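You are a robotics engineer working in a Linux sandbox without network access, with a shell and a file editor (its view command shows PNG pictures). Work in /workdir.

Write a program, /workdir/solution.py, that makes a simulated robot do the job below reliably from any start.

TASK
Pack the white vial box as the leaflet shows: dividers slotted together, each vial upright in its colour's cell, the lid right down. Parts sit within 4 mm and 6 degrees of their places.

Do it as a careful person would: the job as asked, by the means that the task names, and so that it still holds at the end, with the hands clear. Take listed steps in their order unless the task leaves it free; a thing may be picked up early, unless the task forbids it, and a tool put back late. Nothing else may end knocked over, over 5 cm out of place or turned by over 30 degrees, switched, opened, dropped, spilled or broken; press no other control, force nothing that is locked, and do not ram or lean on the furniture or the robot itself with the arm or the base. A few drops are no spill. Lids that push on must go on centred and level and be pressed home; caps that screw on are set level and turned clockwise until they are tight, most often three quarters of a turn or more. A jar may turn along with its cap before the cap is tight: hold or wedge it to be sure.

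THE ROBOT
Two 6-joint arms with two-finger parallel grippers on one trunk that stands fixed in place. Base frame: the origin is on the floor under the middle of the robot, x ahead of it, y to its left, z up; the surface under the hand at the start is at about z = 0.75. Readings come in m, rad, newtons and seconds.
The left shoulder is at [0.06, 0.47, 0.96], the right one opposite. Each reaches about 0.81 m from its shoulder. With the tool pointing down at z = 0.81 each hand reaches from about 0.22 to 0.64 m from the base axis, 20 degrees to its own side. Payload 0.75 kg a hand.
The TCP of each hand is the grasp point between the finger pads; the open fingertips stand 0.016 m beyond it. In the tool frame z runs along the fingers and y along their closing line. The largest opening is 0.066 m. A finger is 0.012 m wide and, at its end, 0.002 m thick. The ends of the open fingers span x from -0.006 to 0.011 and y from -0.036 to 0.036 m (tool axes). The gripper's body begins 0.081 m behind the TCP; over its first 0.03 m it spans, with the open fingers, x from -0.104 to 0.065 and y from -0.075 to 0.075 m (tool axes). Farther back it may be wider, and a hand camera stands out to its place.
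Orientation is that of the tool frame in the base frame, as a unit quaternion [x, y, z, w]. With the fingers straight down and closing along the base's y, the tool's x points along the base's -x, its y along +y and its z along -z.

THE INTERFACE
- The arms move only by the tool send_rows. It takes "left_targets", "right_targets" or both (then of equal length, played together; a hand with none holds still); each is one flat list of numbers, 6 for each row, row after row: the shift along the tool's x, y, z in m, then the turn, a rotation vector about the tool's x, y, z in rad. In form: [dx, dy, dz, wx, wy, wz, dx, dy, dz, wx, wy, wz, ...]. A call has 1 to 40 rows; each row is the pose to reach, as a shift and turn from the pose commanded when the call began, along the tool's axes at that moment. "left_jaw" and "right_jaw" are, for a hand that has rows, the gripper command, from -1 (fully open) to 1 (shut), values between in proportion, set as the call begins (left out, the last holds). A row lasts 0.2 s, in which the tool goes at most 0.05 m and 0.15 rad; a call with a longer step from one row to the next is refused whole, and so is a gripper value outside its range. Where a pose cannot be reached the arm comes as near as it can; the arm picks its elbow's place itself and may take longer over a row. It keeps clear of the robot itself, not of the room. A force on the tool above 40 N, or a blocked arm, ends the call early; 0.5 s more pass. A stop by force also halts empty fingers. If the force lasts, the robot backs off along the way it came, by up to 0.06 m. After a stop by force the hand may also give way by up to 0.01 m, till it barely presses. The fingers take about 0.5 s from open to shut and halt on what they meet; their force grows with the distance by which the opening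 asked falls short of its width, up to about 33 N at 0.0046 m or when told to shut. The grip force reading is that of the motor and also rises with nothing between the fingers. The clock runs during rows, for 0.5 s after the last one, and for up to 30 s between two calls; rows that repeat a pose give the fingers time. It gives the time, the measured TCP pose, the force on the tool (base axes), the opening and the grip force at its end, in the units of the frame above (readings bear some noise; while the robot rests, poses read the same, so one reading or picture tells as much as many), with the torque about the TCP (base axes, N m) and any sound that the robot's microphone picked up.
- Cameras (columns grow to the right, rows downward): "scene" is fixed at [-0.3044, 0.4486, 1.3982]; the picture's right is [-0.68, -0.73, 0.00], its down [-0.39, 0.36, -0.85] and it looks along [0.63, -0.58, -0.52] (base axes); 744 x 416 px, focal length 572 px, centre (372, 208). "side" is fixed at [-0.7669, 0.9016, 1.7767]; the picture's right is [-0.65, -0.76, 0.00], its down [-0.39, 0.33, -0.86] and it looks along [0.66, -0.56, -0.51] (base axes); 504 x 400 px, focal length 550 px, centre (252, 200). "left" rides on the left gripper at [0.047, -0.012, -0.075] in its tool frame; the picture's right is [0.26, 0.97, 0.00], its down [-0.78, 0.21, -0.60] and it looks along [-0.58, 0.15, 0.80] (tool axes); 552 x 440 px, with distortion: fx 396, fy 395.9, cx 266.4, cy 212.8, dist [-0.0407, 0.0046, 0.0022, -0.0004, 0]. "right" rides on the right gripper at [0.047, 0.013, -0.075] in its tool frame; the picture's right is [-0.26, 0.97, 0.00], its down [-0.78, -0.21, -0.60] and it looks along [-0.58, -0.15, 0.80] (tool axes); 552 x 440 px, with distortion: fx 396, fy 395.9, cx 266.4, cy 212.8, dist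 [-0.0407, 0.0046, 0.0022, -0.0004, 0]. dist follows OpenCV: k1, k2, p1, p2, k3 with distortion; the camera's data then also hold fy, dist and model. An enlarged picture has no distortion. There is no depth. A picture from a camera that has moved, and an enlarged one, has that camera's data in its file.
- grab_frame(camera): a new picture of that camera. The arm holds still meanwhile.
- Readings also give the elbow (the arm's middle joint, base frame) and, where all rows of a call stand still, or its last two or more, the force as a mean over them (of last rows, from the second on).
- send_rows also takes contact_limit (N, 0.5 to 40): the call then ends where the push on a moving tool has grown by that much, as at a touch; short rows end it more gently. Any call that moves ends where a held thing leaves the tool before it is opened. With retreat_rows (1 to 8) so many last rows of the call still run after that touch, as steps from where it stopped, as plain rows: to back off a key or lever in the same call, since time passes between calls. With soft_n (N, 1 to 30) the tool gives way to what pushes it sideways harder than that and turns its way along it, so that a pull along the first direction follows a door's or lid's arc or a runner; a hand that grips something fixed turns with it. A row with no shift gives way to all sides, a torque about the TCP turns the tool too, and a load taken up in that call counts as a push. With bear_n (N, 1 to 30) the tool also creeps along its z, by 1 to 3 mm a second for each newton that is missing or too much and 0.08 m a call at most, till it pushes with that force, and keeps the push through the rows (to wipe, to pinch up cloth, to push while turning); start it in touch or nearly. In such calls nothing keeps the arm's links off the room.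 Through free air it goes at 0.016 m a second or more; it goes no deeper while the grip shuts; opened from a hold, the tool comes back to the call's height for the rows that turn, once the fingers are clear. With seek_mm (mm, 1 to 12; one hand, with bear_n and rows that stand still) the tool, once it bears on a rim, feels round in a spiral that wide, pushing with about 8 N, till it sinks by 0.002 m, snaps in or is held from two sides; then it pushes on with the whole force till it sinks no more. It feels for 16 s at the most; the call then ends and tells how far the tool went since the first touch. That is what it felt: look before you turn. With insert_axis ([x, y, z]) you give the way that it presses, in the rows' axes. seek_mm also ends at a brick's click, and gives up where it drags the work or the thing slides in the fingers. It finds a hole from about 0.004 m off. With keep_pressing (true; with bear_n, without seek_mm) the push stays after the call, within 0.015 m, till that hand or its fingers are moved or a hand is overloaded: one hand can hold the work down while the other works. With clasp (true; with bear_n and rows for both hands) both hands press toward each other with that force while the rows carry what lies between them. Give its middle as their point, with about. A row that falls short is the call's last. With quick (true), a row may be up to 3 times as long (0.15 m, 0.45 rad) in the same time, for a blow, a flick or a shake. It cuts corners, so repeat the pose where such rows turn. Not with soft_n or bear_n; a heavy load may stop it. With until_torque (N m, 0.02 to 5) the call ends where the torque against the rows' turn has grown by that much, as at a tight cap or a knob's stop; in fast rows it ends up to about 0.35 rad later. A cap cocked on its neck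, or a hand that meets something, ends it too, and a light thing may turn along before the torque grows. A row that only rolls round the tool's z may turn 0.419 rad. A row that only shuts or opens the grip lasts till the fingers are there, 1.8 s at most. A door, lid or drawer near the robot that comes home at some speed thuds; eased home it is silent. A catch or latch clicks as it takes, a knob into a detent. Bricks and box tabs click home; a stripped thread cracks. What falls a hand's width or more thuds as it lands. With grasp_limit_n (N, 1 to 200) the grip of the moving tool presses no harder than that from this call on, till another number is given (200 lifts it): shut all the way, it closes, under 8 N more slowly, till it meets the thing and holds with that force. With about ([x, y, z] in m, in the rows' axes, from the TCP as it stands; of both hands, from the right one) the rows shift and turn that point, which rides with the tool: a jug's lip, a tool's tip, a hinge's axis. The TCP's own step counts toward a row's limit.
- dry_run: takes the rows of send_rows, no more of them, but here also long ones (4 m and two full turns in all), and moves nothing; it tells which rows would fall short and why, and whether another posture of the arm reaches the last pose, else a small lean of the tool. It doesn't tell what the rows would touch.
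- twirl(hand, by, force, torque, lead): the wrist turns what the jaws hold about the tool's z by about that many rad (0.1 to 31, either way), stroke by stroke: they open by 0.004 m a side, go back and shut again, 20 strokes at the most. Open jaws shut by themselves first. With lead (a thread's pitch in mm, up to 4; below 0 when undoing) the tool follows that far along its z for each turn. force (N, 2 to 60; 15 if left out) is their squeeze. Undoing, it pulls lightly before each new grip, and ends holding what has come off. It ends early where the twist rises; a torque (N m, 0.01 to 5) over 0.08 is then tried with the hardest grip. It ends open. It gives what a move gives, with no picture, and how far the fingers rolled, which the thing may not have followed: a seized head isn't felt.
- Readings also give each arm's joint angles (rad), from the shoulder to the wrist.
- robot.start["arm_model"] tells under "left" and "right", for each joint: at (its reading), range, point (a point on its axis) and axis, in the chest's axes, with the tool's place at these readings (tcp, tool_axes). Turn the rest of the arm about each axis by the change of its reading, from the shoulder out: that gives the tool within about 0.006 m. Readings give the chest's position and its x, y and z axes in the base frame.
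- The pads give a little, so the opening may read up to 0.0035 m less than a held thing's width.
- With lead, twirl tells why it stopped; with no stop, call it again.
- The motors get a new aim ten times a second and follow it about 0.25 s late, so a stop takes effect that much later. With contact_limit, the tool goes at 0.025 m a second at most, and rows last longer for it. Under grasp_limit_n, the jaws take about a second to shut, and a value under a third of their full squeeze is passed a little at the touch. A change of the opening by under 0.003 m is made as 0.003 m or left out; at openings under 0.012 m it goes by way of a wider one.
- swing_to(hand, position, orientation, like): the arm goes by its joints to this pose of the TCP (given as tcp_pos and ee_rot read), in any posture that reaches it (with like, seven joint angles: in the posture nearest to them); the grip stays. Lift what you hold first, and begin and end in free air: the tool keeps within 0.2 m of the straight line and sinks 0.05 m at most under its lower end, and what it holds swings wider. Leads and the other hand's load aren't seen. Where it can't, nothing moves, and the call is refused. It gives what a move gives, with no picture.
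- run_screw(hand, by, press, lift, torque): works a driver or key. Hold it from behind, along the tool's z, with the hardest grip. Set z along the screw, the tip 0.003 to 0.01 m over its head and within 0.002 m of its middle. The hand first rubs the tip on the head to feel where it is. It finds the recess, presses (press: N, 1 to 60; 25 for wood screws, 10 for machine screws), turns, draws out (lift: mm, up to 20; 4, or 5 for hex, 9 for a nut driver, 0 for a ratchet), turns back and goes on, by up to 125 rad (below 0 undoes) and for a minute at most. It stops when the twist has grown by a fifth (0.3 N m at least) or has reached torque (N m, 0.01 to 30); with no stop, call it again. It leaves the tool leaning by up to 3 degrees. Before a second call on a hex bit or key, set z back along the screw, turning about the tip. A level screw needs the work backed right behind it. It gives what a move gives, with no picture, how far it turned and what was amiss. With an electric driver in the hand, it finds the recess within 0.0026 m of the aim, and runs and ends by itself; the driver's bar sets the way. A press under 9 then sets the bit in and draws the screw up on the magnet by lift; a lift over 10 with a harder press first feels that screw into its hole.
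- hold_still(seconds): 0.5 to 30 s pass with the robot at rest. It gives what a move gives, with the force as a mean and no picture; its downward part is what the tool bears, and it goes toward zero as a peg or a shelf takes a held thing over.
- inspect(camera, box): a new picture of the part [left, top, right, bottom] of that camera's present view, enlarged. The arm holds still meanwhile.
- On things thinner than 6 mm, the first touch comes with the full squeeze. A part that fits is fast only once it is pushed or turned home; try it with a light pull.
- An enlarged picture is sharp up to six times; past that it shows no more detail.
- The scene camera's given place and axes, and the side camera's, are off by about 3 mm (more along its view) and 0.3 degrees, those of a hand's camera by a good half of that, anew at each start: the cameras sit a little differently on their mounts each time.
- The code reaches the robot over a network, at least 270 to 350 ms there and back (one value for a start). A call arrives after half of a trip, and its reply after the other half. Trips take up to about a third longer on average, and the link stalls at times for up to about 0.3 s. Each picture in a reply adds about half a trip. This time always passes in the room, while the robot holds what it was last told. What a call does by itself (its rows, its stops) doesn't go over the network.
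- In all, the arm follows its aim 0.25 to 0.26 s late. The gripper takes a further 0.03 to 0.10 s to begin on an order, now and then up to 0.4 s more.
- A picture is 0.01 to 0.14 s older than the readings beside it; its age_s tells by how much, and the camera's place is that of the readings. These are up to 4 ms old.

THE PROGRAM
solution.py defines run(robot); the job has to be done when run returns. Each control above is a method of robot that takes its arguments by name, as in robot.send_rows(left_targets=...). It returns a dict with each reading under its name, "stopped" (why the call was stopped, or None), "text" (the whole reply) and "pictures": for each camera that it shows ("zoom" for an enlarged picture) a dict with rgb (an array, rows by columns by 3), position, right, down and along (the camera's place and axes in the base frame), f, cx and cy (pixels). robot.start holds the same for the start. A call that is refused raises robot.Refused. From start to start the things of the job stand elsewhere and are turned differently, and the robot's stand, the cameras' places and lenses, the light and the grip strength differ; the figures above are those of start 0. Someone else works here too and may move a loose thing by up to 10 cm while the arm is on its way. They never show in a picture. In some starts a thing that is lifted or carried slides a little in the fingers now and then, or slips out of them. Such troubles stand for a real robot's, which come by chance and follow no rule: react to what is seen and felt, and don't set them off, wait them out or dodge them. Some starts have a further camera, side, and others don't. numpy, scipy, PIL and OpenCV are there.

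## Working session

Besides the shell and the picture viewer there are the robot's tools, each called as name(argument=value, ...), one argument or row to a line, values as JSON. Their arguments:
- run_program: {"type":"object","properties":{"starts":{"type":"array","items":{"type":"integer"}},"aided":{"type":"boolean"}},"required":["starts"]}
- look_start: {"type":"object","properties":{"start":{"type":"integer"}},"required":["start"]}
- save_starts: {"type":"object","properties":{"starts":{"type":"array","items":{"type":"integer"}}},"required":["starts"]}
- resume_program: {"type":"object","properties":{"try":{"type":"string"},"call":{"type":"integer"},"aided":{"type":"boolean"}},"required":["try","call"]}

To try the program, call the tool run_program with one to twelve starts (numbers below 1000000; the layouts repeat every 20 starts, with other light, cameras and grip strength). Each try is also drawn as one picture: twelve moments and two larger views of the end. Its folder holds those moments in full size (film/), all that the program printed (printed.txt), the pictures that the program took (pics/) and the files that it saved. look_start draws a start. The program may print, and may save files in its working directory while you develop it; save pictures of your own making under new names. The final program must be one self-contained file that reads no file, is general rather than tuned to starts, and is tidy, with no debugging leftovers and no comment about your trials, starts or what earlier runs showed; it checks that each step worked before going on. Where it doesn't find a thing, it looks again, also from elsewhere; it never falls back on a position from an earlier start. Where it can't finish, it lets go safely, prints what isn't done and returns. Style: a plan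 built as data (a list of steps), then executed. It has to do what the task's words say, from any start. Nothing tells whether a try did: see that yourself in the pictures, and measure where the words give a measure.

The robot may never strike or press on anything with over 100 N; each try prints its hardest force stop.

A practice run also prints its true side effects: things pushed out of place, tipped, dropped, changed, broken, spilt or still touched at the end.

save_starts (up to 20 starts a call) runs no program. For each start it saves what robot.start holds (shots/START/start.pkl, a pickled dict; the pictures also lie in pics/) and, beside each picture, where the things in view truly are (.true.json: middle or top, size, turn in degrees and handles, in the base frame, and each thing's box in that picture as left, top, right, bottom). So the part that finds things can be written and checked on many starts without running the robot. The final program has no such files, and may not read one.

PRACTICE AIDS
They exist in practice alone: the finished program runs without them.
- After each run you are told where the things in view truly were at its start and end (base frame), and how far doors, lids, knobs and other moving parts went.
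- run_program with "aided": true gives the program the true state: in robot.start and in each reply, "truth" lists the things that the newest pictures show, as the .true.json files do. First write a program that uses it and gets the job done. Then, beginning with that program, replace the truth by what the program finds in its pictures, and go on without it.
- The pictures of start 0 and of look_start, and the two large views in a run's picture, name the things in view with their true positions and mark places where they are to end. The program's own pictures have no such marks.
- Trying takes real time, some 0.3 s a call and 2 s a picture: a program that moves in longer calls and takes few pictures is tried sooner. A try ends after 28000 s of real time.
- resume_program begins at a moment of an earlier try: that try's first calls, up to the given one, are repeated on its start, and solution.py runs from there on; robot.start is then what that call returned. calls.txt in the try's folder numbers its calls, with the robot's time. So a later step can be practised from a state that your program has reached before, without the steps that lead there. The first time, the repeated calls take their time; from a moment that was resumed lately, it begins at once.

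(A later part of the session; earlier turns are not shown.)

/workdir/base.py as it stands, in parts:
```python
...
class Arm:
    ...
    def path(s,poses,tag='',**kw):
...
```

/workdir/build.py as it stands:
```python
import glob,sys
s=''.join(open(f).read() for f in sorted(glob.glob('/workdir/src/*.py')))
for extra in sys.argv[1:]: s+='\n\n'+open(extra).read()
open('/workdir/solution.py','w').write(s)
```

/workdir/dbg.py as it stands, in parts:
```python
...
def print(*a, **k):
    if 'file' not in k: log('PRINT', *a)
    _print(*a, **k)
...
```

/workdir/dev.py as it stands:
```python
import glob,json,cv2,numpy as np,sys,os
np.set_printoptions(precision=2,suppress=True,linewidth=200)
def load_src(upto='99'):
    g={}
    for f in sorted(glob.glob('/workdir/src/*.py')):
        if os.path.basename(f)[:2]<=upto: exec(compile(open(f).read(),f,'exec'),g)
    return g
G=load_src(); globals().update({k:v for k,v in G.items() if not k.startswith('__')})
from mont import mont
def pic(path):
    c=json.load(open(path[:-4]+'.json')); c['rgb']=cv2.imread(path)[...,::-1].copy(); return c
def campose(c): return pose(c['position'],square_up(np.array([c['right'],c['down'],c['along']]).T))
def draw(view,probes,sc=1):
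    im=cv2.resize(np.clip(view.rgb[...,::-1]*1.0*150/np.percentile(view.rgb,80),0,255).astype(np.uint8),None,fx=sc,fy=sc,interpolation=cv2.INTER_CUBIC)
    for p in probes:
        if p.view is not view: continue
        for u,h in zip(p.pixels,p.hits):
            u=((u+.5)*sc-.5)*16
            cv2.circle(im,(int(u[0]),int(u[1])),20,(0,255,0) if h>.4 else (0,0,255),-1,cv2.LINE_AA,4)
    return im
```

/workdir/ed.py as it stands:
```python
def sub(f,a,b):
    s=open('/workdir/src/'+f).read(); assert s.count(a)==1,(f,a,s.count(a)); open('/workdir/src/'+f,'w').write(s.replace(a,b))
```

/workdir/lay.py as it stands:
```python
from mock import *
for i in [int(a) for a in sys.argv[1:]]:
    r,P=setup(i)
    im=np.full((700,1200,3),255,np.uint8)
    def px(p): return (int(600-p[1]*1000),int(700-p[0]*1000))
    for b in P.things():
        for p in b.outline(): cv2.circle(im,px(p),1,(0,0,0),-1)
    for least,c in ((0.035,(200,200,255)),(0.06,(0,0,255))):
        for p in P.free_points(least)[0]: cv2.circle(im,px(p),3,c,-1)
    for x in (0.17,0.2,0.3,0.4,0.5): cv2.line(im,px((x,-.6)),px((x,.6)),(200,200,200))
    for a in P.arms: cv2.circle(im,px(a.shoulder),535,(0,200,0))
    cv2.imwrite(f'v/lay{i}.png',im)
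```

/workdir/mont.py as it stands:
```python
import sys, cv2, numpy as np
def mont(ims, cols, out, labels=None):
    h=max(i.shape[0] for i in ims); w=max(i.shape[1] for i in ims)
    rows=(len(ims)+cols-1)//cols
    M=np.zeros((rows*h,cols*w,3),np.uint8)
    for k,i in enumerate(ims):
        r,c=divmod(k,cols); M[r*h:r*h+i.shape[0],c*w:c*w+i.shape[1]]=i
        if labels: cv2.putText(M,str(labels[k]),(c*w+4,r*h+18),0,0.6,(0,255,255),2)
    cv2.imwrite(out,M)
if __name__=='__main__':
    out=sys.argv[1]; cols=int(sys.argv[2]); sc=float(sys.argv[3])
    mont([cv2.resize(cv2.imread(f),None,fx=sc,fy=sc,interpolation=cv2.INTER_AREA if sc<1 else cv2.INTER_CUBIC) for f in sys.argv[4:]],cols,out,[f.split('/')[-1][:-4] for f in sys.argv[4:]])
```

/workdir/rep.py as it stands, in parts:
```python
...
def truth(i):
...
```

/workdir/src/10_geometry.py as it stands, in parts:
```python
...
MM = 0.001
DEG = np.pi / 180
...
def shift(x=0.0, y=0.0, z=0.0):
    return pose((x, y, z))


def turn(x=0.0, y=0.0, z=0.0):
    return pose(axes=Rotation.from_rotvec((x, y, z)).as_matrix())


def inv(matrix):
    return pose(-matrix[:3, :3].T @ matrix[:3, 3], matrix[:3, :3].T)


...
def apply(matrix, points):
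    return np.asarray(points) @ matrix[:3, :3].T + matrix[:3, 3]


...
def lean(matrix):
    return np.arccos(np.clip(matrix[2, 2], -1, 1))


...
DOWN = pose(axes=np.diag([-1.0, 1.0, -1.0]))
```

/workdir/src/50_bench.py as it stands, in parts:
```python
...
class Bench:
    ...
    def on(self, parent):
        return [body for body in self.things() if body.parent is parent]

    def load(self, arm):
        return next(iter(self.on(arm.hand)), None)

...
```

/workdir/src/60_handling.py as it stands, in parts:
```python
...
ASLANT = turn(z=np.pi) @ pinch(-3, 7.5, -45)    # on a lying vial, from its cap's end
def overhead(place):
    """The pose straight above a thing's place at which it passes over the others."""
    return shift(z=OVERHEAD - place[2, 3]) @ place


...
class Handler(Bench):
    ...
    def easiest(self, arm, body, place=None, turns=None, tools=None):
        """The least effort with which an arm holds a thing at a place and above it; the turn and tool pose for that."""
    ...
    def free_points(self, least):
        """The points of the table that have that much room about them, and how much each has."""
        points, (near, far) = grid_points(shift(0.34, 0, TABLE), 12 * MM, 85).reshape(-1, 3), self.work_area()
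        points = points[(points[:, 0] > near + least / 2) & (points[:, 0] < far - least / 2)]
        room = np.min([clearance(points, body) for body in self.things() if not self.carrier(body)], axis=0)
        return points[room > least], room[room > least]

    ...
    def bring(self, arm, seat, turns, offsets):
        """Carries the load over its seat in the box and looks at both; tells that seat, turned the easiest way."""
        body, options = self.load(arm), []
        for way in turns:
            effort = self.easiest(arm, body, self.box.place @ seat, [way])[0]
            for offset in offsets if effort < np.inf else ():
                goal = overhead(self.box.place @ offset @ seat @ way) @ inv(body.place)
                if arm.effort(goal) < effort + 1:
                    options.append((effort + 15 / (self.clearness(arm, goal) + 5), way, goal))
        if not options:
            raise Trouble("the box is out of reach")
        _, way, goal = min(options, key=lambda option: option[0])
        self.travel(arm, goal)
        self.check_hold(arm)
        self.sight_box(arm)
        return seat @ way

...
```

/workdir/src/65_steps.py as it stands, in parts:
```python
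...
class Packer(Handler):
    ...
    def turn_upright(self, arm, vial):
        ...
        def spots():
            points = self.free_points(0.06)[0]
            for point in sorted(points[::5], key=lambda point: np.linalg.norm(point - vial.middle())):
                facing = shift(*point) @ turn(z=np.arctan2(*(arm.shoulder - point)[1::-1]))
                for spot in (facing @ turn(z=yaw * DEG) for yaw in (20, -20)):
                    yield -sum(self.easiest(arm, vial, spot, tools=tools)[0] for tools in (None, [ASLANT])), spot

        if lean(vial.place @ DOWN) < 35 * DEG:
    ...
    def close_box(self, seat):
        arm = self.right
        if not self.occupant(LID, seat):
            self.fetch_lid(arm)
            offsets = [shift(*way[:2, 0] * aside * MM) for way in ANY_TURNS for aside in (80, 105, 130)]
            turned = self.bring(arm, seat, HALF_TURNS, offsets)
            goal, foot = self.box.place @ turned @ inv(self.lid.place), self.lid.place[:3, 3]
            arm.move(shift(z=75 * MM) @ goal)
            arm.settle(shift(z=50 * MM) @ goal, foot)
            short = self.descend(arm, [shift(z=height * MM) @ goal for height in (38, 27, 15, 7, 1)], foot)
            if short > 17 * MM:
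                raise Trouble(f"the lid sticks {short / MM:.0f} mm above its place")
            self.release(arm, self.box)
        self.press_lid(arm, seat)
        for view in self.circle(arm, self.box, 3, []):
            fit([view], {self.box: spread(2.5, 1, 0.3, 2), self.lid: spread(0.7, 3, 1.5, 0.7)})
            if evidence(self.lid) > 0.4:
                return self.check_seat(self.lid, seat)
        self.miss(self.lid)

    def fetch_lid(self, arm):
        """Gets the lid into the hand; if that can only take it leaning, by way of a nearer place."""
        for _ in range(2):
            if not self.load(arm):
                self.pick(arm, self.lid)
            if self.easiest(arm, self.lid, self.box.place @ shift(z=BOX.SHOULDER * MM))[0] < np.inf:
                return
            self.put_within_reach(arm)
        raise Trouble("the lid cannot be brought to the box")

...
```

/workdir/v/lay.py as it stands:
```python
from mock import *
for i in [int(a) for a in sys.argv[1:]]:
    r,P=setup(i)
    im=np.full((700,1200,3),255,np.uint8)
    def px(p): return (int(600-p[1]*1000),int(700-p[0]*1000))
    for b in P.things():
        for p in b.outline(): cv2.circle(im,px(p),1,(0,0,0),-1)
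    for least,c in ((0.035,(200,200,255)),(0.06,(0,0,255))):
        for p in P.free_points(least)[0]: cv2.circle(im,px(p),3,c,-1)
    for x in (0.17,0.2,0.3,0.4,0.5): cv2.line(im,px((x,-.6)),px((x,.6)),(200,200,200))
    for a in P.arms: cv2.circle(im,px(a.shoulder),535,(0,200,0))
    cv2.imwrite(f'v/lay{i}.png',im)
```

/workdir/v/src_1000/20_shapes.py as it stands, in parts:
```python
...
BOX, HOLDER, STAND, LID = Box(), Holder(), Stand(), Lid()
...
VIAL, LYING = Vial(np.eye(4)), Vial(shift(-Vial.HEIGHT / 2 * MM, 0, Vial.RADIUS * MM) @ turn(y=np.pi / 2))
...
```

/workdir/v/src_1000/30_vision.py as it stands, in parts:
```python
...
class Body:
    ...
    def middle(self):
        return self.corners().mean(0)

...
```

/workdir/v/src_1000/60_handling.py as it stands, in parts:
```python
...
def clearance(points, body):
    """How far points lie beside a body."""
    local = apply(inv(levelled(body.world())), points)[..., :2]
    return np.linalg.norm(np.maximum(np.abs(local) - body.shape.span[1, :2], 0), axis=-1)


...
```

```bash
cd /workdir && cat rep.py; ls __pycache__ | head -30; grep -l "layout" *.py; cat shots/19/pics/000_scene.true.json | head -60
```

```text
# offline replay of survey data (runs 015/016) + truth
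from dev import *
import pickle,glob
from lay import layout
STANDS={2:(.34,.09),10:(.34,.24),12:(.39,.19),16:(.34,.24)}
def truth(i):
    L=layout(i); T={}
    def P(t,z): return shift(*t['centre'][:2],z)@turn(z=t['yaw']*DEG)
    for t in L:
        n=t['name']
        if n=='white vial box': T['box']=P(t,.75)
        if n.startswith('long'): T['long']=P(t,.755); T['holder']=P(t,.75)@shift(.02,.01)
        if n=='white box lid': T['lid']=P(t,t['centre'][2]-.0255); T['lidtilt']=t['tilt']
        if n=='vial stand': T['stand']=P(t,.75)
        if 'sealed' in n: T.setdefault('vials',[]).append((n.split()[0],np.array(t['centre'])))
    if 'stand' not in T: T['stand']=shift(*STANDS[i],.75)@turn(z=-np.pi/2)
    return T
class Replay:
    def __init__(s,i):
        s.start=pickle.load(open(f'/workdir/shots/{i}/start.pkl','rb'))
        s.files=sorted(glob.glob(f'/workdir/runs/01[56]_start{i}/pics/*zoom.png')); s.k=0
    def hold_still(s,seconds):
        c=pic(s.files[s.k]); side=s.side; st=s.start; rd=pose(st[side+'_tcp_pos'],Rotation.from_quat(st[side+'_ee_rot']).as_matrix())
        m=inv(rd)@campose(st['pictures'][side]); nom=m.copy(); nom[:3,3]=(.04685,.01288,-.07545) if side=='right' else (.04685,-.0123,-.0761)
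        d=rd[:3,:3]@(m-nom)[:3,3]; h=shift(*-d)@campose(c)@inv(nom); q=s.arm.solve(h,0.0); q=s.arm.joints if q is None else q
        return {side+'_ft_force':(0,0,0),side+'_finger_gap':st[side+'_finger_gap'],side+'_tcp_pos':h[:3,3],side+'_ee_rot':Rotation.from_matrix(h[:3,:3]).as_quat(),side+'_joint angles':np.insert(q,2,0)}
    def inspect(s,camera,box):
        s.k+=1; return {'pictures':{'zoom':pic(s.files[s.k-1])}}
ORDER='LRRRRRRRRLLLLLLL'
def views(i,arms=None):
    r=Replay(i); A={'L':Arm(r,'left'),'R':Arm(r,'right')}; V=[]
    for a in A.values():
        if hasattr(a,'find_fingers'): a.find_fingers()
    for h,f in zip(ORDER,r.files):
        a=A[h]; r.arm=a; r.side=a.side
        V.append(a.look())
    return A,V
def calibrated(i):
    A,V=views(i); found,box,stand=pickle.load(open(f'/workdir/v/cal{i}.pkl','rb'))
    for a,f in zip(A.values(),found*Calibration.DOUBT): a.offset,a.mount=f[:6],turn(*f[6:])@a.plain_mount
    return A,[v.arm.rebase(v) for v in V],Body(BOX,box),Body(STAND,stand)
S=np.diag(spread(1,1,1,1))
def err(T,b):
    e=to_step(inv(T)@b.world())/S; return f'{np.hypot(*e[:2]):.0f},{wrap(e[5],180):.0f}'
mock.py
rep.py
{"time_s": 0.0, "things": [{"name": "white vial box", "centre": [0.375, -0.097, 0.778], "size": [0.116, 0.062, 0.056], "yaw": -80.0, "tilt": 0, "foot_top_z": [0.75, 0.806], "box": [371, 225, 438, 300]}, {"name": "long card divider", "centre": [0.308, -0.313, 0.78], "size": [0.105, 0.002, 0.05], "yaw": -95.0, "tilt": 0, "foot_top_z": [0.755, 0.805], "box": [247, 277, 309, 328]}, {"name": "short card divider", "centre": [0.247, -0.261, 0.78], "size": [0.051, 0.002, 0.05], "yaw": -95.0, "tilt": 0, "foot_top_z": [0.755, 0.805], "box": [269, 249, 299, 282]}, {"name": "short card divider", "centre": [0.241, -0.327, 0.78], "size": [0.051, 0.002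, 0.05], "yaw": -95.0, "tilt": 0, "foot_top_z": [0.755, 0.805], "box": [233, 266, 265, 299]}, {"name": "short card divider", "centre": [0.235, -0.392, 0.78], "size": [0.051, 0.002, 0.05], "yaw": -95.0, "tilt": 0, "foot_top_z": [0.755, 0.805], "box": [193, 284, 229, 318]}, {"name": "white box lid", "centre": [0.426, -0.298, 0.78], "size": [0.116, 0.062, 0.051], "yaw": 97.0, "tilt": 8, "foot_top_z": [0.75, 0.809], "box": [289, 299, 375, 392]}, {"name": "red sealed vial", "centre": [0.372, 0.165, 0.793], "size": [0.022, 0.022, 0.078], "yaw": -90.0, "tilt": 0, "foot_top_z": [0.754, 0.832], "box": [491, 172, 507, 203]}, {"name": "red sealed vial", "centre": [0.308, 0.115, 0.793], "size": [0.022, 0.022, 0.078], "yaw": -90.0, "tilt": 0, "foot_top_z": [0.754, 0.832], "box": [451, 167, 465, 198]}, {"name": "yellow sealed vial", "centre": [0.308, 0.215, 0.793], "size": [0.022, 0.022, 0.078], "yaw": -90.0, "tilt": 0, "foot_top_z": [0.754, 0.832], "box": [482, 148, 497, 178]}, {"name": "yellow sealed vial", "centre": [0.372, 0.065, 0.793], "size": [0.022, 0.022, 0.078], "yaw": -90.0, "tilt": 0, "foot_top_z": [0.754, 0.832], "box": [458, 193, 474, 225]}, {"name": "green sealed vial", "centre": [0.301, -0.094, 0.761], "size": [0.022, 0.022, 0.078], "yaw": 98.0, "tilt": 90, "foot_top_z": [0.745, 0.777], "box": [358, 230, 390, 253]}, {"name": "green sealed vial", "centre": [0.345, 0.252, 0.789], "size": [0.022, 0.022, 0.078], "yaw": -84.0, "tilt": 0, "foot_top_z": [0.75, 0.828], "box": [507, 150, 522, 181]}, {"name": "blue sealed vial", "centre": [0.372, 0.115, 0.793], "size": [0.022, 0.022, 0.078], "yaw": -90.0, "tilt": 0, "foot_top_z": [0.754, 0.832], "box": [475, 182, 491, 214]}, {"name": "blue sealed vial", "centre": [0.308, 0.165, 0.793], "size": [0.022, 0.022, 0.078], "yaw": -90.0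, "tilt": 0, "foot_top_z": [0.754, 0.832], "box": [467, 157, 481, 187]}, {"name": "vial stand", "centre": [0.34, 0.14, 0.761], "size": [0.2, 0.12, 0.022], "yaw": -90.0, "tilt": 0, "foot_top_z": [0.75, 0.772], "box": [420, 164, 530, 242]}, {"name": "headspace cap", "centre": [0.555, -0.31, 0.821], "size": [0.021, 0.022, 0.011], "yaw": -90.0, "tilt": 0, "foot_top_z": [0.815, 0.826], "box": [378, 386, 395, 405]}]}ls: cannot access '__pycache__': No such file or directory
```

```bash
cd /workdir && cat > lay.py <<'EOF'
import json,glob
def layout(i):
    """true things of a start: union over its cameras (the camera that lists most of each name)"""
    best={}
    for f in sorted(glob.glob(f'/workdir/shots/{i}/pics/*.true.json')):
        for t in json.load(open(f))['things']: best[(t['name'],tuple(t['centre']))]=t
    return list(best.values())
EOF
mv v/lay.py plan_view.py; python3 plan_view.py 19 11; python3 -c "
from rep import *
for i in range(20): T=truth(i); print(i,len(T['vials']),sorted(T))
"
```

```text
0 8 ['box', 'holder', 'lid', 'lidtilt', 'long', 'stand', 'vials']
1 8 ['box', 'holder', 'lid', 'lidtilt', 'long', 'stand', 'vials']
2 8 ['box', 'holder', 'lid', 'lidtilt', 'long', 'stand', 'vials']
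3 8 ['box', 'holder', 'lid', 'lidtilt', 'long', 'stand', 'vials']
4 8 ['box', 'holder', 'lid', 'lidtilt', 'long', 'stand', 'vials']
5 8 ['box', 'holder', 'lid', 'lidtilt', 'long', 'stand', 'vials']
6 8 ['box', 'holder', 'lid', 'lidtilt', 'long', 'stand', 'vials']
7 8 ['box', 'holder', 'lid', 'lidtilt', 'long', 'stand', 'vials']
8 8 ['box', 'holder', 'lid', 'lidtilt', 'long', 'stand', 'vials']
9 8 ['box', 'holder', 'lid', 'lidtilt', 'long', 'stand', 'vials']
10 8 ['box', 'holder', 'lid', 'lidtilt', 'long', 'stand', 'vials']
11 8 ['box', 'holder', 'lid', 'lidtilt', 'long', 'stand', 'vials']
12 8 ['box', 'holder', 'lid', 'lidtilt', 'long', 'stand', 'vials']
13 8 ['box', 'holder', 'lid', 'lidtilt', 'long', 'stand', 'vials']
14 8 ['box', 'holder', 'lid', 'lidtilt', 'long', 'stand', 'vials']
15 8 ['box', 'holder', 'lid', 'lidtilt', 'long', 'stand', 'vials']
16 8 ['box', 'holder', 'lid', 'lidtilt', 'long', 'stand', 'vials']
17 8 ['box', 'holder', 'lid', 'lidtilt', 'long', 'stand', 'vials']
18 8 ['box', 'holder', 'lid', 'lidtilt', 'long', 'stand', 'vials']
19 8 ['box', 'holder', 'lid', 'lidtilt', 'long', 'stand', 'vials']
```

```bash
cd /workdir && python3 mont.py v/m.png 1 0.8 v/lay19.png v/lay11.png
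```

```text
(no output)
```

View /workdir/v/m.png

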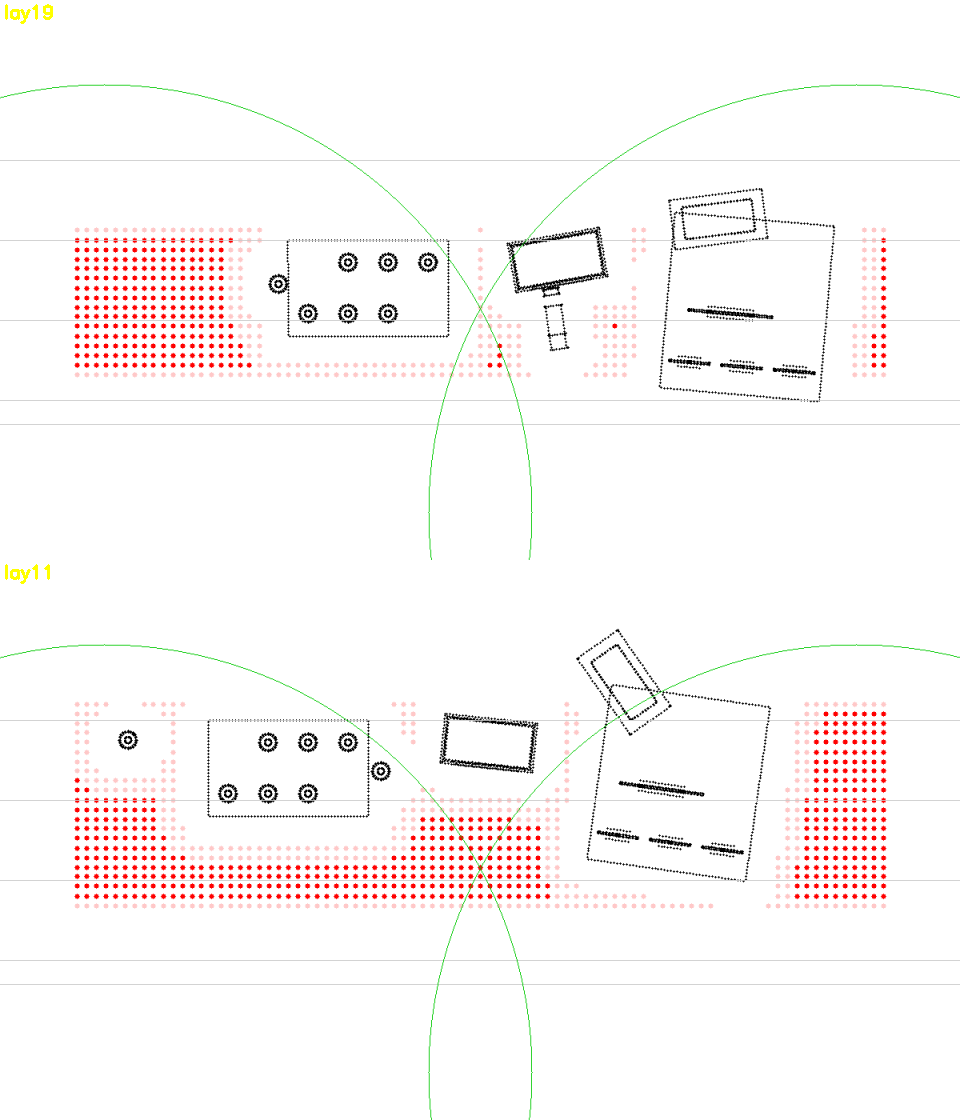

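```bash
cd /workdir && cat > v/e1.py <<'EOF'
import sys; sys.path.insert(0,'/workdir')
from ed import sub
sub('65_steps.py','''            points = self.free_points(0.06)[0]
            for point in sorted(points[::5], key=lambda point: np.linalg.norm(point - vial.middle())):
                facing = shift(*point) @ turn(z=np.arctan2(*(arm.shoulder - point)[1::-1]))
                for spot in (facing @ turn(z=yaw * DEG) for yaw in (20, -20)):
                    yield -sum(self.easiest(arm, vial, spot, tools=tools)[0] for tools in (None, [ASLANT])), spot
''','''            for point in sorted(self.free_points(0.03)[0][::2], key=lambda point: np.linalg.norm(point - vial.middle())):
                facing = shift(*point) @ turn(z=np.arctan2(*(arm.shoulder - point)[1::-1]))
                for spot in (facing @ turn(z=yaw * DEG) for yaw in (15, -15, 35, -35)):
                    if min(clearance(apply(spot, LYING.vertices), body).min() for body in self.on(None)) > 12 * MM:
                        yield -sum(self.easiest(arm, vial, spot, tools=tools)[0] for tools in (None, [ASLANT])), spot
''')
sub('65_steps.py','''            if self.easiest(arm, self.lid, self.box.place @ shift(z=BOX.SHOULDER * MM))[0] < np.inf:
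                return
''','''            if lean(self.lid.place @ DOWN) < 18 * DEG and self.easiest(arm, self.lid, self.box.place @ seat)[0] < np.inf:
                return
''')
sub('65_steps.py','def fetch_lid(self, arm):','def fetch_lid(self, arm, seat):')
sub('65_steps.py','self.fetch_lid(arm)','self.fetch_lid(arm, seat)')
sub('65_steps.py','''            offsets = [shift(*way[:2, 0] * aside * MM) for way in ANY_TURNS for aside in (80, 105, 130)]
''','''            offsets = [shift(*way[:2, 0] * aside * MM, up * MM)
                       for way in ANY_TURNS for aside in (80, 105, 130) for up in (0, 45)]
''')
sub('60_handling.py','goal = overhead(self.box.place @ offset @ seat @ way) @ inv(body.place)','goal = offset @ overhead(self.box.place @ seat @ way) @ inv(body.place)')
EOF
python3 v/e1.py; (python3 mock.py -v 19 | tail -22; python3 mock.py 0 1 2 3 )> v/a.txt & python3 mock.py 11 5 6 7 8 > v/b.txt; wait; cat v/a.txt v/b.txt
```

```text
   grasp left the yellow vial [308. 215. 754.] lean 0 q [0.79 0.25 2.04 0.   0.85 0.79]
   grasp right the yellow vial [256. -12. 750.] lean 0 q [1.16 0.65 1.37 0.   1.12 1.51]
yellow vial 2
   grasp left the yellow vial [372.  65. 754.] lean 0 q [0.91 0.69 1.28 0.   1.17 0.91]
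   grasp right the yellow vial [256. -12. 750.] lean 0 q [1.16 0.65 1.37 0.   1.13 1.16]
green vial 1
   grasp right the green vial [301. -94. 750.] lean 0 q [0.99 0.62 1.67 0.   0.85 0.85]
   grasp right the green vial [ 280. -144.  750.] lean 45 q [ 0.66  0.48  2.35  1.9   0.64 -2.73]
   grasp right the green vial [256. -96. 750.] lean 0 q [1.08 0.43 1.76 0.   0.95 1.08]
green vial 2
   grasp left the green vial [345. 252. 750.] lean 0 q [0.65 0.27 2.03 0.   0.84 0.65]
   grasp right the green vial [256. -12. 750.] lean 0 q [1.16 0.65 1.37 0.   1.12 1.51]
blue vial 1
   grasp left the blue vial [372. 115. 754.] lean 0 q [0.85 0.57 1.5  0.   1.08 0.5 ]
   grasp right the blue vial [256. -12. 750.] lean 0 q [1.16 0.65 1.37 0.   1.12 1.51]
blue vial 2
   grasp left the blue vial [308. 165. 754.] lean 0 q [0.88 0.35 1.88 0.   0.91 0.53]
   grasp right the blue vial [256. -12. 750.] lean 0 q [1.16 0.65 1.37 0.   1.12 1.51]
lid
   grasp right the lid [ 426. -298.  755.] lean 0 q [ 0.45  0.44  1.86 -0.    0.84 -1.25]
hands clear
19 32s 490 box [-8. -4.]  r0 r0 r0 r0 l0>r0 l0>r0 l0>r0 l0>r0 r0>r45>r0 l0>r0 l0>r0 l0>r0 r0>(see 15)  {} 
0 21s 449 box [-6. -6.]  r0 r0 r0 r0 l0>r0 l0>r0 l0>r0 l0>r0 r0 l0>r0 l0>r0 l0>r0 r0  {} 
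1 20s 450 box [-7. -5.]  r0 r0 r0 r0 l0>r0 l0>r0 l0>r0 l0>r0 r0 l0>r0 l0>r0 l0>r0 r0  {} 
2 21s 428 box [-7. -5.]  r0 r0 r0 r0 l0>r0 l0>r0 r0 l0>r0 r0 l0>r0 l0>r0 l0>r0 r0  {} 
3 19s 459 box [-50. -32.] r0 r0 r0 r0 r0 l0>r0 l0>r0 r0 l0>r0 r12>r0 l0>r0 l0>r0 l0>r0 r0  {} 
11 23s 504 box [-180.  -41.] r24 r0 r0 r0 r0 l0>r0 l0>r0 l0>r0 l0>r0 l0>r0 l0>r0 l0>r0 l0>r0 r24>r0  {} 
5 22s 444 box [-8. -3.]  r0 r0 r0 r0 r12>r0 l0>r0 r0 l0>r0 r0 l0>r0 l0>r0 r24>r0 r24>r0  {} 
6 24s 500 box [-17. -15.] r0 r0 r0 r0 r0 l0>r0 l0>r0 l0>r0 l0>r0 l0>r0 r12>r0 l0>r0 l0>r0 r24>r0  {} 
7 22s 480 box [-18. -34.] r0 r0 r0 r0 r0 l0>r0 l0>r0 l0>r0 l0>r0 r12>r0 l0>r0 l0>r0 l0>r0 r0  {} 
8 21s 424 box [-8. -3.]  r0 r0 r0 r0 r12>r0 l0>r0>(see 19) r0 l0>r0 r0 l0>r0 l0>r0 r24>r0 r0  {} 
```

```bash
cd /workdir && python3 build.py dbg.py && cp -r src v/src_1115
```

```text
(no output)
```

run_program(
  starts=[39,31,25,23],
)

```text
start 39: the program ran to its end; ended at 1196 s after 738 calls; force stops 0; side effects: none; picture: runs/035_start39/film.png
truly, at the start (base frame, m): white vial box middle [0.375, -0.097, 0.778], turned -80.0 degrees; long card divider middle [0.308, -0.313, 0.78], turned -95.0 degrees; short card divider middle [0.247, -0.261, 0.78], turned -95.0 degrees; short card divider middle [0.241, -0.327, 0.78], turned -95.0 degrees; short card divider middle [0.235, -0.392, 0.78], turned -95.0 degrees; white box lid middle [0.426, -0.298, 0.78], turned 97.0 degrees; red sealed vial middle [0.372, 0.165, 0.793], turned -90.0 degrees; red sealed vial middle [0.308, 0.115, 0.793], turned -90.0 degrees; yellow sealed vial middle [0.308, 0.215, 0.793], turned -90.0 degrees; yellow sealed vial middle [0.372, 0.065, 0.793], turned -90.0 degrees; green sealed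 vial middle [0.301, -0.094, 0.761], turned 98.0 degrees; green sealed vial middle [0.345, 0.252, 0.789], turned -84.0 degrees; blue sealed vial middle [0.372, 0.115, 0.793], turned -90.0 degrees; blue sealed vial middle [0.308, 0.165, 0.793], turned -90.0 degrees; vial stand middle [0.34, 0.14, 0.761], turned -90.0 degrees; vial box leaflet middle [0.588, 0.14, 0.883], turned -85.0 degrees
truly, at the end (base frame, m): white vial box middle [0.368, -0.097, 0.778], turned -78.0 degrees; long card divider middle [0.368, -0.097, 0.778], turned -78.0 degrees; short card divider middle [0.368, -0.097, 0.778], turned 12.0 degrees; short card divider middle [0.363, -0.071, 0.778], turned 11.0 degrees; short card divider middle [0.374, -0.124, 0.778], turned 11.0 degrees; white box lid middle [0.368, -0.096, 0.809], turned 102.0 degrees; red sealed vial middle [0.347, -0.061, 0.792], turned -107.0 degrees; red sealed vial middle [0.373, -0.055, 0.792], turned -143.0 degrees; yellow sealed vial middle [0.353, -0.087, 0.792], turned -143.0 degrees; yellow sealed vial middle [0.378, -0.08, 0.792], turned -106.0 degrees; green sealed vial middle [0.384, -0.107, 0.792], turned 117.0 degrees; green sealed vial middle [0.358, -0.112, 0.792], turned -27.0 degrees; blue sealed vial middle [0.39, -0.134, 0.792], turned 141.0 degrees; blue sealed vial middle [0.363, -0.14, 0.792], turned -124.0 degrees; divider holder middle [0.315, -0.334, 0.759], turned -96.0 degrees; vial stand middle [0.339, 0.141, 0.761], turned -90.0 degrees
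The box is packed.

start 31: the program ran to its end; ended at 1318 s after 836 calls; force stops 0; side effects: none; picture: runs/035_start31/film.png
truly, at the start (base frame, m): white vial box middle [0.471, -0.011, 0.778], turned -96.0 degrees; long card divider middle [0.414, -0.227, 0.78], turned -98.0 degrees; short card divider middle [0.357, -0.172, 0.78], turned -98.0 degrees; short card divider middle [0.347, -0.237, 0.78], turned -98.0 degrees; short card divider middle [0.338, -0.302, 0.78], turned -98.0 degrees; white box lid middle [0.547, -0.18, 0.779], turned 35.0 degrees; red sealed vial middle [0.472, 0.265, 0.793], turned -90.0 degrees; red sealed vial middle [0.408, 0.215, 0.793], turned -90.0 degrees; yellow sealed vial middle [0.408, 0.315, 0.793], turned -90.0 degrees; yellow sealed vial middle [0.472, 0.165, 0.793], turned -90.0 degrees; green sealed vial middle [0.436, 0.124, 0.789], turned -113.0 degrees; green sealed vial middle [0.475, 0.44, 0.789], turned 3.0 degrees; blue sealed vial middle [0.472, 0.215, 0.793], turned -90.0 degrees; blue sealed vial middle [0.408, 0.265, 0.793], turned -90.0 degrees; vial stand middle [0.44, 0.24, 0.761], turned -90.0 degrees; vial box leaflet middle [0.661, 0.227, 0.883], turned -101.0 degrees
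truly, at the end (base frame, m): white vial box middle [0.278, -0.051, 0.778], turned -97.0 degrees; long card divider middle [0.278, -0.05, 0.778], turned 83.0 degrees; short card divider middle [0.278, -0.05, 0.778], turned -6.0 degrees; short card divider middle [0.274, -0.077, 0.778], turned -7.0 degrees; short card divider middle [0.281, -0.024, 0.778], turned -7.0 degrees; white box lid middle [0.278, -0.05, 0.809], turned 83.0 degrees; red sealed vial middle [0.268, -0.01, 0.792], turned 159.0 degrees; red sealed vial middle [0.295, -0.012, 0.792], turned 178.0 degrees; yellow sealed vial middle [0.292, -0.039, 0.792], turned -4.0 degrees; yellow sealed vial middle [0.266, -0.035, 0.792], turned -92.0 degrees; green sealed vial middle [0.288, -0.065, 0.792], turned -149.0 degrees; green sealed vial middle [0.262, -0.063, 0.792], turned -48.0 degrees; blue sealed vial middle [0.258, -0.088, 0.792], turned -95.0 degrees; blue sealed vial middle [0.286, -0.093, 0.792], turned -121.0 degrees; divider holder middle [0.417, -0.248, 0.759], turned -98.0 degrees; vial stand middle [0.438, 0.241, 0.761], turned -90.0 degrees
The box is packed.

start 25: the program ran to its end; ended at 1090 s after 678 calls; force stops 0; side effects: none; picture: runs/035_start25/film.png
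truly, at the start (base frame, m): white vial box middle [0.42, -0.2, 0.778], turned -90.0 degrees; long card divider middle [0.362, -0.41, 0.78], turned -82.0 degrees; short card divider middle [0.291, -0.374, 0.78], turned -82.0 degrees; short card divider middle [0.301, -0.439, 0.78], turned -82.0 degrees; short card divider middle [0.31, -0.505, 0.78], turned -82.0 degrees; white box lid middle [0.493, -0.366, 0.78], turned 169.0 degrees; red sealed vial middle [0.422, 0.065, 0.793], turned -90.0 degrees; red sealed vial middle [0.358, 0.015, 0.793], turned -90.0 degrees; yellow sealed vial middle [0.358, 0.115, 0.793], turned -90.0 degrees; yellow sealed vial middle [0.301, -0.137, 0.789], turned 163.0 degrees; green sealed vial middle [0.358, -0.035, 0.793], turned -90.0 degrees; green sealed vial middle [0.422, 0.115, 0.793], turned -90.0 degrees; blue sealed vial middle [0.422, 0.015, 0.793], turned -90.0 degrees; blue sealed vial middle [0.358, 0.065, 0.793], turned -90.0 degrees; vial stand middle [0.39, 0.04, 0.761], turned -90.0 degrees; divider holder middle [0.375, -0.429, 0.759], turned -82.0 degrees
truly, at the end (base frame, m): white vial box middle [0.352, -0.163, 0.778], turned -138.0 degrees; long card divider middle [0.352, -0.163, 0.778], turned -138.0 degrees; short card divider middle [0.352, -0.162, 0.778], turned 128.0 degrees; short card divider middle [0.332, -0.181, 0.778], turned -61.0 degrees; short card divider middle [0.372, -0.145, 0.778], turned -49.0 degrees; white box lid middle [0.351, -0.162, 0.809], turned 42.0 degrees; red sealed vial middle [0.373, -0.125, 0.792], turned -174.0 degrees; red sealed vial middle [0.39, -0.146, 0.792], turned -135.0 degrees; yellow sealed vial middle [0.352, -0.142, 0.792], turned 156.0 degrees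; yellow sealed vial middle [0.37, -0.164, 0.792], turned 29.0 degrees; green sealed vial middle [0.351, -0.182, 0.792], turned -164.0 degrees; green sealed vial middle [0.335, -0.16, 0.792], turned -113.0 degrees; blue sealed vial middle [0.313, -0.182, 0.792], turned -94.0 degrees; blue sealed vial middle [0.33, -0.201, 0.792], turned 116.0 degrees; divider holder middle [0.374, -0.429, 0.759], turned -82.0 degrees; headspace cap middle [0.605, -0.41, 0.821], turned -90.0 degrees
lid: the box is not where it was
The box is packed.

start 23: the program ran to its end; ended at 1116 s after 672 calls; force stops 0; side effects: none; picture: runs/035_start23/film.png
truly, at the start (base frame, m): white vial box middle [0.366, -0.039, 0.778], turned -94.0 degrees; long card divider middle [0.315, -0.268, 0.78], turned -96.0 degrees; short card divider middle [0.254, -0.216, 0.78], turned -96.0 degrees; short card divider middle [0.248, -0.281, 0.78], turned -96.0 degrees; short card divider middle [0.241, -0.347, 0.78], turned -96.0 degrees; white box lid middle [0.49, -0.211, 0.775], turned 91.0 degrees; red sealed vial middle [0.372, 0.215, 0.793], turned -90.0 degrees; red sealed vial middle [0.308, 0.165, 0.793], turned -90.0 degrees; yellow sealed vial middle [0.308, 0.265, 0.793], turned -90.0 degrees; yellow sealed vial middle [0.28, 0.029, 0.789], turned -179.0 degrees; green sealed vial middle [0.236, 0.064, 0.789], turned -6.0 degrees; green sealed vial middle [0.324, 0.372, 0.789], turned 143.0 degrees; blue sealed vial middle [0.372, 0.165, 0.793], turned -90.0 degrees; blue sealed vial middle [0.308, 0.215, 0.793], turned -90.0 degrees; vial stand middle [0.34, 0.19, 0.761], turned -90.0 degrees; vial box leaflet middle [0.58, 0.23, 0.883], turned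 -94.0 degrees
truly, at the end (base frame, m): white vial box middle [0.334, -0.084, 0.778], turned -94.0 degrees; long card divider middle [0.334, -0.084, 0.778], turned -94.0 degrees; short card divider middle [0.334, -0.084, 0.778], turned -4.0 degrees; short card divider middle [0.335, -0.058, 0.778], turned 176.0 degrees; short card divider middle [0.332, -0.111, 0.778], turned -4.0 degrees; white box lid middle [0.334, -0.084, 0.809], turned 86.0 degrees; red sealed vial middle [0.349, -0.045, 0.792], turned -107.0 degrees; red sealed vial middle [0.322, -0.043, 0.792], turned -178.0 degrees; yellow sealed vial middle [0.321, -0.07, 0.792], turned -155.0 degrees; yellow sealed vial middle [0.348, -0.072, 0.792], turned -166.0 degrees; green sealed vial middle [0.346, -0.099, 0.792], turned -13.0 degrees; green sealed vial middle [0.318, -0.097, 0.792], turned 166.0 degrees; blue sealed vial middle [0.317, -0.124, 0.792], turned -128.0 degrees; blue sealed vial middle [0.344, -0.125, 0.792], turned -128.0 degrees; divider holder middle [0.321, -0.289, 0.759], turned -96.0 degrees; vial stand middle [0.339, 0.191, 0.761], turned -90.0 degrees
The box is packed.
```

```bash
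cd /workdir; grep -n "====\|SEAT\|PRINT\|r short  \|SEARCH" runs/035_start25/log.txt | awk '{$1=$1};1' | cut -c1-110 | sed -n '1,200p' | tail -120
```

```text
1:[ 0 0] ==== find the box
2:[ 0 0] SEARCH calibrate_right
4:[ 37 56] ==== find the vial stand
5:[ 37 56] SEARCH calibrate_left
7:[ 50 80] ==== find the dividers
8:[ 50 80] SEARCH find_holder
9:[ 50 80] ==== find the lid
10:[ 50 80] SEARCH find_lid
11:[ 50 80] ==== find the vials
12:[ 50 80] SEARCH find_vials
29:[ 50 80] ==== draw the box near
30:[ 50 80] ==== long divider
63:[ 83 136] SEAT long [ 0.2 -0.2 -0.1] lean 0.3 ev 0.68
64:[ 83 136] ==== short divider 1
67:[ 86 141] o05 r short [ 0.6 -0.1 0. -0.3 0. -0.1] ev 0.59 weak 0.43 n [28 3 29]
96:[115 188] o08 r short [-0.1 0.3 0. 0.2 -0.3 0.1] ev 0.62 weak 0.28 n [30 2 5]
97:[115 188] SEAT short [-0.3 -0.1 0. ] lean 0.3 ev 0.62
98:[115 188] ==== short divider 2
101:[118 193] o09 r short [ 0.2 -0. 0. 0.2 0. 0.1] ev 0.61 weak 0.25 n [28 3 29]
114:[129 211] o10 r short [-0.1 0.2 -0.1 -0.3 -0.2 -0.1] ev 0.54 weak 0.20 n [27 1 0]
131:[147 239] o12 r short [-0.1 -0.1 0.1 -0.1 -0.5 -0.5] ev 0.63 weak 0.29 n [29 2 8]
132:[147 239] SEAT short [ 0.1 -0.1 0.1] lean 0.5 ev 0.63
133:[147 239] ==== short divider 3
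136:[150 245] o13 r short [ 0. -0. 0. 0.2 0. 0.1] ev 0.66 weak 0.28 n [28 3 29]
149:[161 263] o14 r short [-0. 0.1 -0. 0.1 -0.1 0.1] ev 0.53 weak 0.18 n [30 1 4]
150:[161 263] o14 r short [-0. -0. -0. 0.1 -0. -0. ] ev 0.53 weak 0.00 n [28 0 0]
167:[179 291] o16 r short [-0.1 0. 0.1 -0.2 -0.3 -0.6] ev 0.63 weak 0.28 n [29 2 6]
168:[179 291] SEAT short [-0. -0.1 0.1] lean 0.4 ev 0.63
169:[179 291] ==== red vial 1
205:[216 348] o20 r short [-0. -0.1 0. 0.1 -0. -0.3] ev 0.44 weak 0.00 n [19 0 4]
206:[216 348] o20 r short [-0. 0. -0. -0. -0. 0.2] ev 0.32 weak 0.00 n [11 0 0]
207:[216 348] o20 r short [-0. -0. 0. -0.1 0. -0.1] ev 0.32 weak 0.00 n [12 0 0]
223:[231 371] o21 r short [0. 0. 0. 0.1 0. 0.3] ev 0.56 weak 0.00 n [25 0 4]
224:[231 371] o21 r short [-0. 0. -0. -0.1 -0. -0.2] ev 0.52 weak 0.00 n [25 0 0]
225:[231 371] o21 r short [ 0. 0.1 0. -0. 0. 0.2] ev 0.54 weak 0.00 n [29 0 0]
227:[233 373] SEAT vial [ 0.2 -1. 0.4] lean 0.2 ev 0.52
228:[233 373] ==== red vial 2
272:[278 447] o26 r short [ 0. -0.1 0. -0.1 0. -0.3] ev 0.46 weak 0.00 n [18 0 3]
273:[278 447] o26 r short [-0. -0. 0. 0. -0. -0.3] ev 0.24 weak 0.00 n [7 0 0]
274:[278 447] o26 r short [ 0. -0. -0. -0. 0. 0.1] ev 0.35 weak 0.00 n [11 0 0]
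290:[293 469] o27 r short [0. 0.1 0. 0. 0. 0.2] ev 0.57 weak 0.00 n [26 0 4]
291:[293 469] o27 r short [-0. -0. 0. -0. -0. 0.2] ev 0.53 weak 0.02 n [24 1 0]
292:[293 469] o27 r short [-0. 0. -0. -0. -0. -0.2] ev 0.55 weak 0.02 n [27 1 0]
294:[295 471] SEAT vial [ 0. -0.7 0.5] lean 0.1 ev 0.57
295:[295 471] ==== yellow vial 1
310:[309 493] o30 r short [ 0. 0.1 -0. -0. 0.1 0.3] ev 0.43 weak 0.34 n [14 2 1]
311:[309 493] o30 r short [-0. 0.1 -0. -0.1 -0.1 0. ] ev 0.63 weak 0.11 n [35 1 0]
312:[309 493] o30 r short [0. 0. 0. 0. 0. 0.] ev 0.00 weak 0.00 n [0 0 0]
333:[329 525] o31 r short [-0.1 0. -0. 0.2 -0.1 -0.5] ev 0.54 weak 0.20 n [23 1 0]
334:[329 525] o31 r short [-0. -0.1 0.1 0.1 -0.1 -0. ] ev 0.62 weak 0.19 n [33 1 3]
335:[329 525] o31 r short [ 0. -0. 0. 0.1 0. -0.1] ev 0.45 weak 0.00 n [18 0 0]
337:[331 527] SEAT vial [ 0.4 -0.9 0.6] lean 0.2 ev 0.59
338:[331 527] ==== yellow vial 2
376:[370 590] o36 r short [0. 0. 0. 0. 0. 0.] ev 0.00 weak 0.00 n [0 0 0]
377:[370 590] o36 r short [0. 0. 0. 0. 0. 0.] ev 0.00 weak 0.00 n [0 0 0]
378:[370 590] o36 r short [-0. -0. 0. 0. -0. -0.] ev 0.26 weak 0.00 n [7 0 0]
394:[385 613] o37 r short [-0. -0. 0. 0. -0. 0.] ev 0.16 weak 0.17 n [3 1 0]
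395:[385 613] o37 r short [-0. 0. 0. 0. -0. 0.2] ev 0.62 weak 0.15 n [30 1 4]
396:[385 613] o37 r short [-0. -0. -0. -0. -0.1 0. ] ev 0.35 weak 0.10 n [11 1 0]
398:[387 615] SEAT vial [-0.6 -1.1 0.9] lean 0.1 ev 0.59
399:[387 615] ==== green vial 1
417:[404 642] o40 r short [ 0. 0. -0. -0.1 0.1 0.2] ev 0.21 weak 0.16 n [5 2 1]
418:[404 642] o40 r short [ 0. 0.1 -0. -0.1 0. -0.1] ev 0.65 weak 0.28 n [37 3 2]
419:[404 642] o40 r short [0. 0. 0. 0. 0. 0.] ev 0.00 weak 0.00 n [0 0 0]
437:[421 667] o41 r short [-0. 0. 0. -0. -0.1 -0.2] ev 0.35 weak 0.22 n [11 1 0]
438:[421 667] o41 r short [-0. 0. 0. 0. -0.1 -0. ] ev 0.54 weak 0.20 n [23 1 0]
439:[421 667] o41 r short [-0. 0. -0. -0.1 -0. 0.2] ev 0.28 weak 0.00 n [8 0 1]
441:[423 670] SEAT vial [-0.2 -0.1 0.5] lean 0.1 ev 0.61
442:[423 670] ==== green vial 2
480:[462 733] o46 r short [-0. 0. 0. -0. -0. 0.] ev 0.16 weak 0.17 n [3 1 0]
481:[462 733] o46 r short [-0. -0. -0. 0. -0. -0.2] ev 0.26 weak 0.00 n [9 0 4]
482:[462 733] o46 r short [-0. 0. -0. -0. -0.1 -0. ] ev 0.12 weak 0.09 n [3 1 0]
498:[477 755] o47 r short [-0. -0. -0. 0. 0. -0.1] ev 0.30 weak 0.00 n [9 0 0]
499:[477 755] o47 r short [-0. -0. -0. -0. -0. 0.2] ev 0.54 weak 0.21 n [28 1 5]
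500:[477 755] o47 r short [-0. -0. -0. 0. -0. -0.] ev 0.18 weak 0.12 n [4 1 0]
502:[479 758] SEAT vial [-0.2 -0.9 0.9] lean 0.2 ev 0.59
503:[479 758] ==== blue vial 1
541:[518 824] o52 r short [0. 0. 0. 0. 0. 0.] ev 0.00 weak 0.00 n [0 0 0]
542:[518 824] o52 r short [-0. 0. -0. -0. -0. 0.1] ev 0.19 weak 0.00 n [4 0 2]
543:[518 824] o52 r short [0. 0. 0. 0. 0. 0.] ev 0.00 weak 0.00 n [0 0 0]
564:[538 855] o53 r short [-0. 0. -0. -0.1 -0. 0.1] ev 0.30 weak 0.00 n [8 0 3]
565:[538 855] o53 r short [-0. 0. 0. -0. -0. 0.] ev 0.38 weak 0.20 n [11 1 0]
566:[538 855] o53 r short [0. 0. 0. 0. 0. 0.] ev 0.00 weak 0.00 n [0 0 0]
568:[540 857] SEAT vial [-0.1 0.1 0.6] lean 0.2 ev 0.59
569:[540 857] ==== blue vial 2
605:[577 916] o58 r short [ 0. 0. 0. -0. 0. -0.] ev 0.14 weak 0.05 n [3 1 0]
606:[577 916] o58 r short [ 0. -0. 0. -0. 0. 0.] ev 0.22 weak 0.19 n [6 1 0]
607:[577 916] o58 r short [-0. 0. 0. -0. -0. -0.1] ev 0.10 weak 0.15 n [2 1 0]
623:[592 938] o59 r short [ 0. 0. 0. -0. -0. 0.] ev 0.17 weak 0.00 n [4 0 0]
624:[592 938] o59 r short [ 0. -0. -0. 0. 0. -0.1] ev 0.30 weak 0.15 n [8 1 0]
625:[592 938] o59 r short [0. 0. 0. 0. 0. 0.] ev 0.00 weak 0.00 n [0 0 0]
627:[594 940] SEAT vial [-0.2 -1. 0.9] lean 0.3 ev 0.62
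628:[594 940] ==== lid
670:[638 1018] o64 r short [0. 0. 0. 0. 0. 0.] ev 0.00 weak 0.00 n [0 0 0]
671:[638 1018] o64 r short [-0. 0. 0. -0. 0. -0.1] ev 0.01 weak 0.00 n [6 0 0]
672:[638 1018] o64 r short [0. 0. 0. 0. 0. 0.] ev 0.00 weak 0.00 n [0 0 0]
676:[640 1020] o65 r short [0. 0. 0. 0. 0. 0.] ev 0.00 weak 0.00 n [0 0 0]
677:[640 1020] o65 r short [-0. 0. 0. -0. 0. -0.] ev 0.01 weak 0.00 n [5 0 0]
678:[640 1020] o65 r short [0. 0. 0. 0. 0. 0.] ev 0.00 weak 0.00 n [0 0 0]
682:[642 1022] o66 r short [0. 0. 0. 0. 0. 0.] ev 0.00 weak 0.00 n [0 0 0]
683:[642 1022] o66 r short [-0. 0. 0. -0. 0. -0.1] ev 0.01 weak 0.00 n [6 0 0]
684:[642 1022] o66 r short [0. 0. 0. 0. 0. 0.] ev 0.00 weak 0.00 n [0 0 0]
685:[642 1022] PRINT lid: the box is not where it was
686:[642 1022] SEARCH find_box
709:[656 1054] o67 r short [0. 0. 0. 0. 0. 0.] ev 0.00 weak 0.00 n [0 0 0]
710:[656 1054] o67 r short [0. 0. 0. 0. 0. 0.] ev 0.00 weak 0.00 n [0 0 0]
711:[656 1054] o67 r short [0. 0. 0. 0. 0. 0.] ev 0.00 weak 0.00 n [0 0 0]
732:[677 1086] SEAT lid [-0.5 -0.3 -1.9] lean 0.5 ev 0.72
733:[677 1086] ==== hands clear
735:[678 1090] PRINT The box is packed.
```

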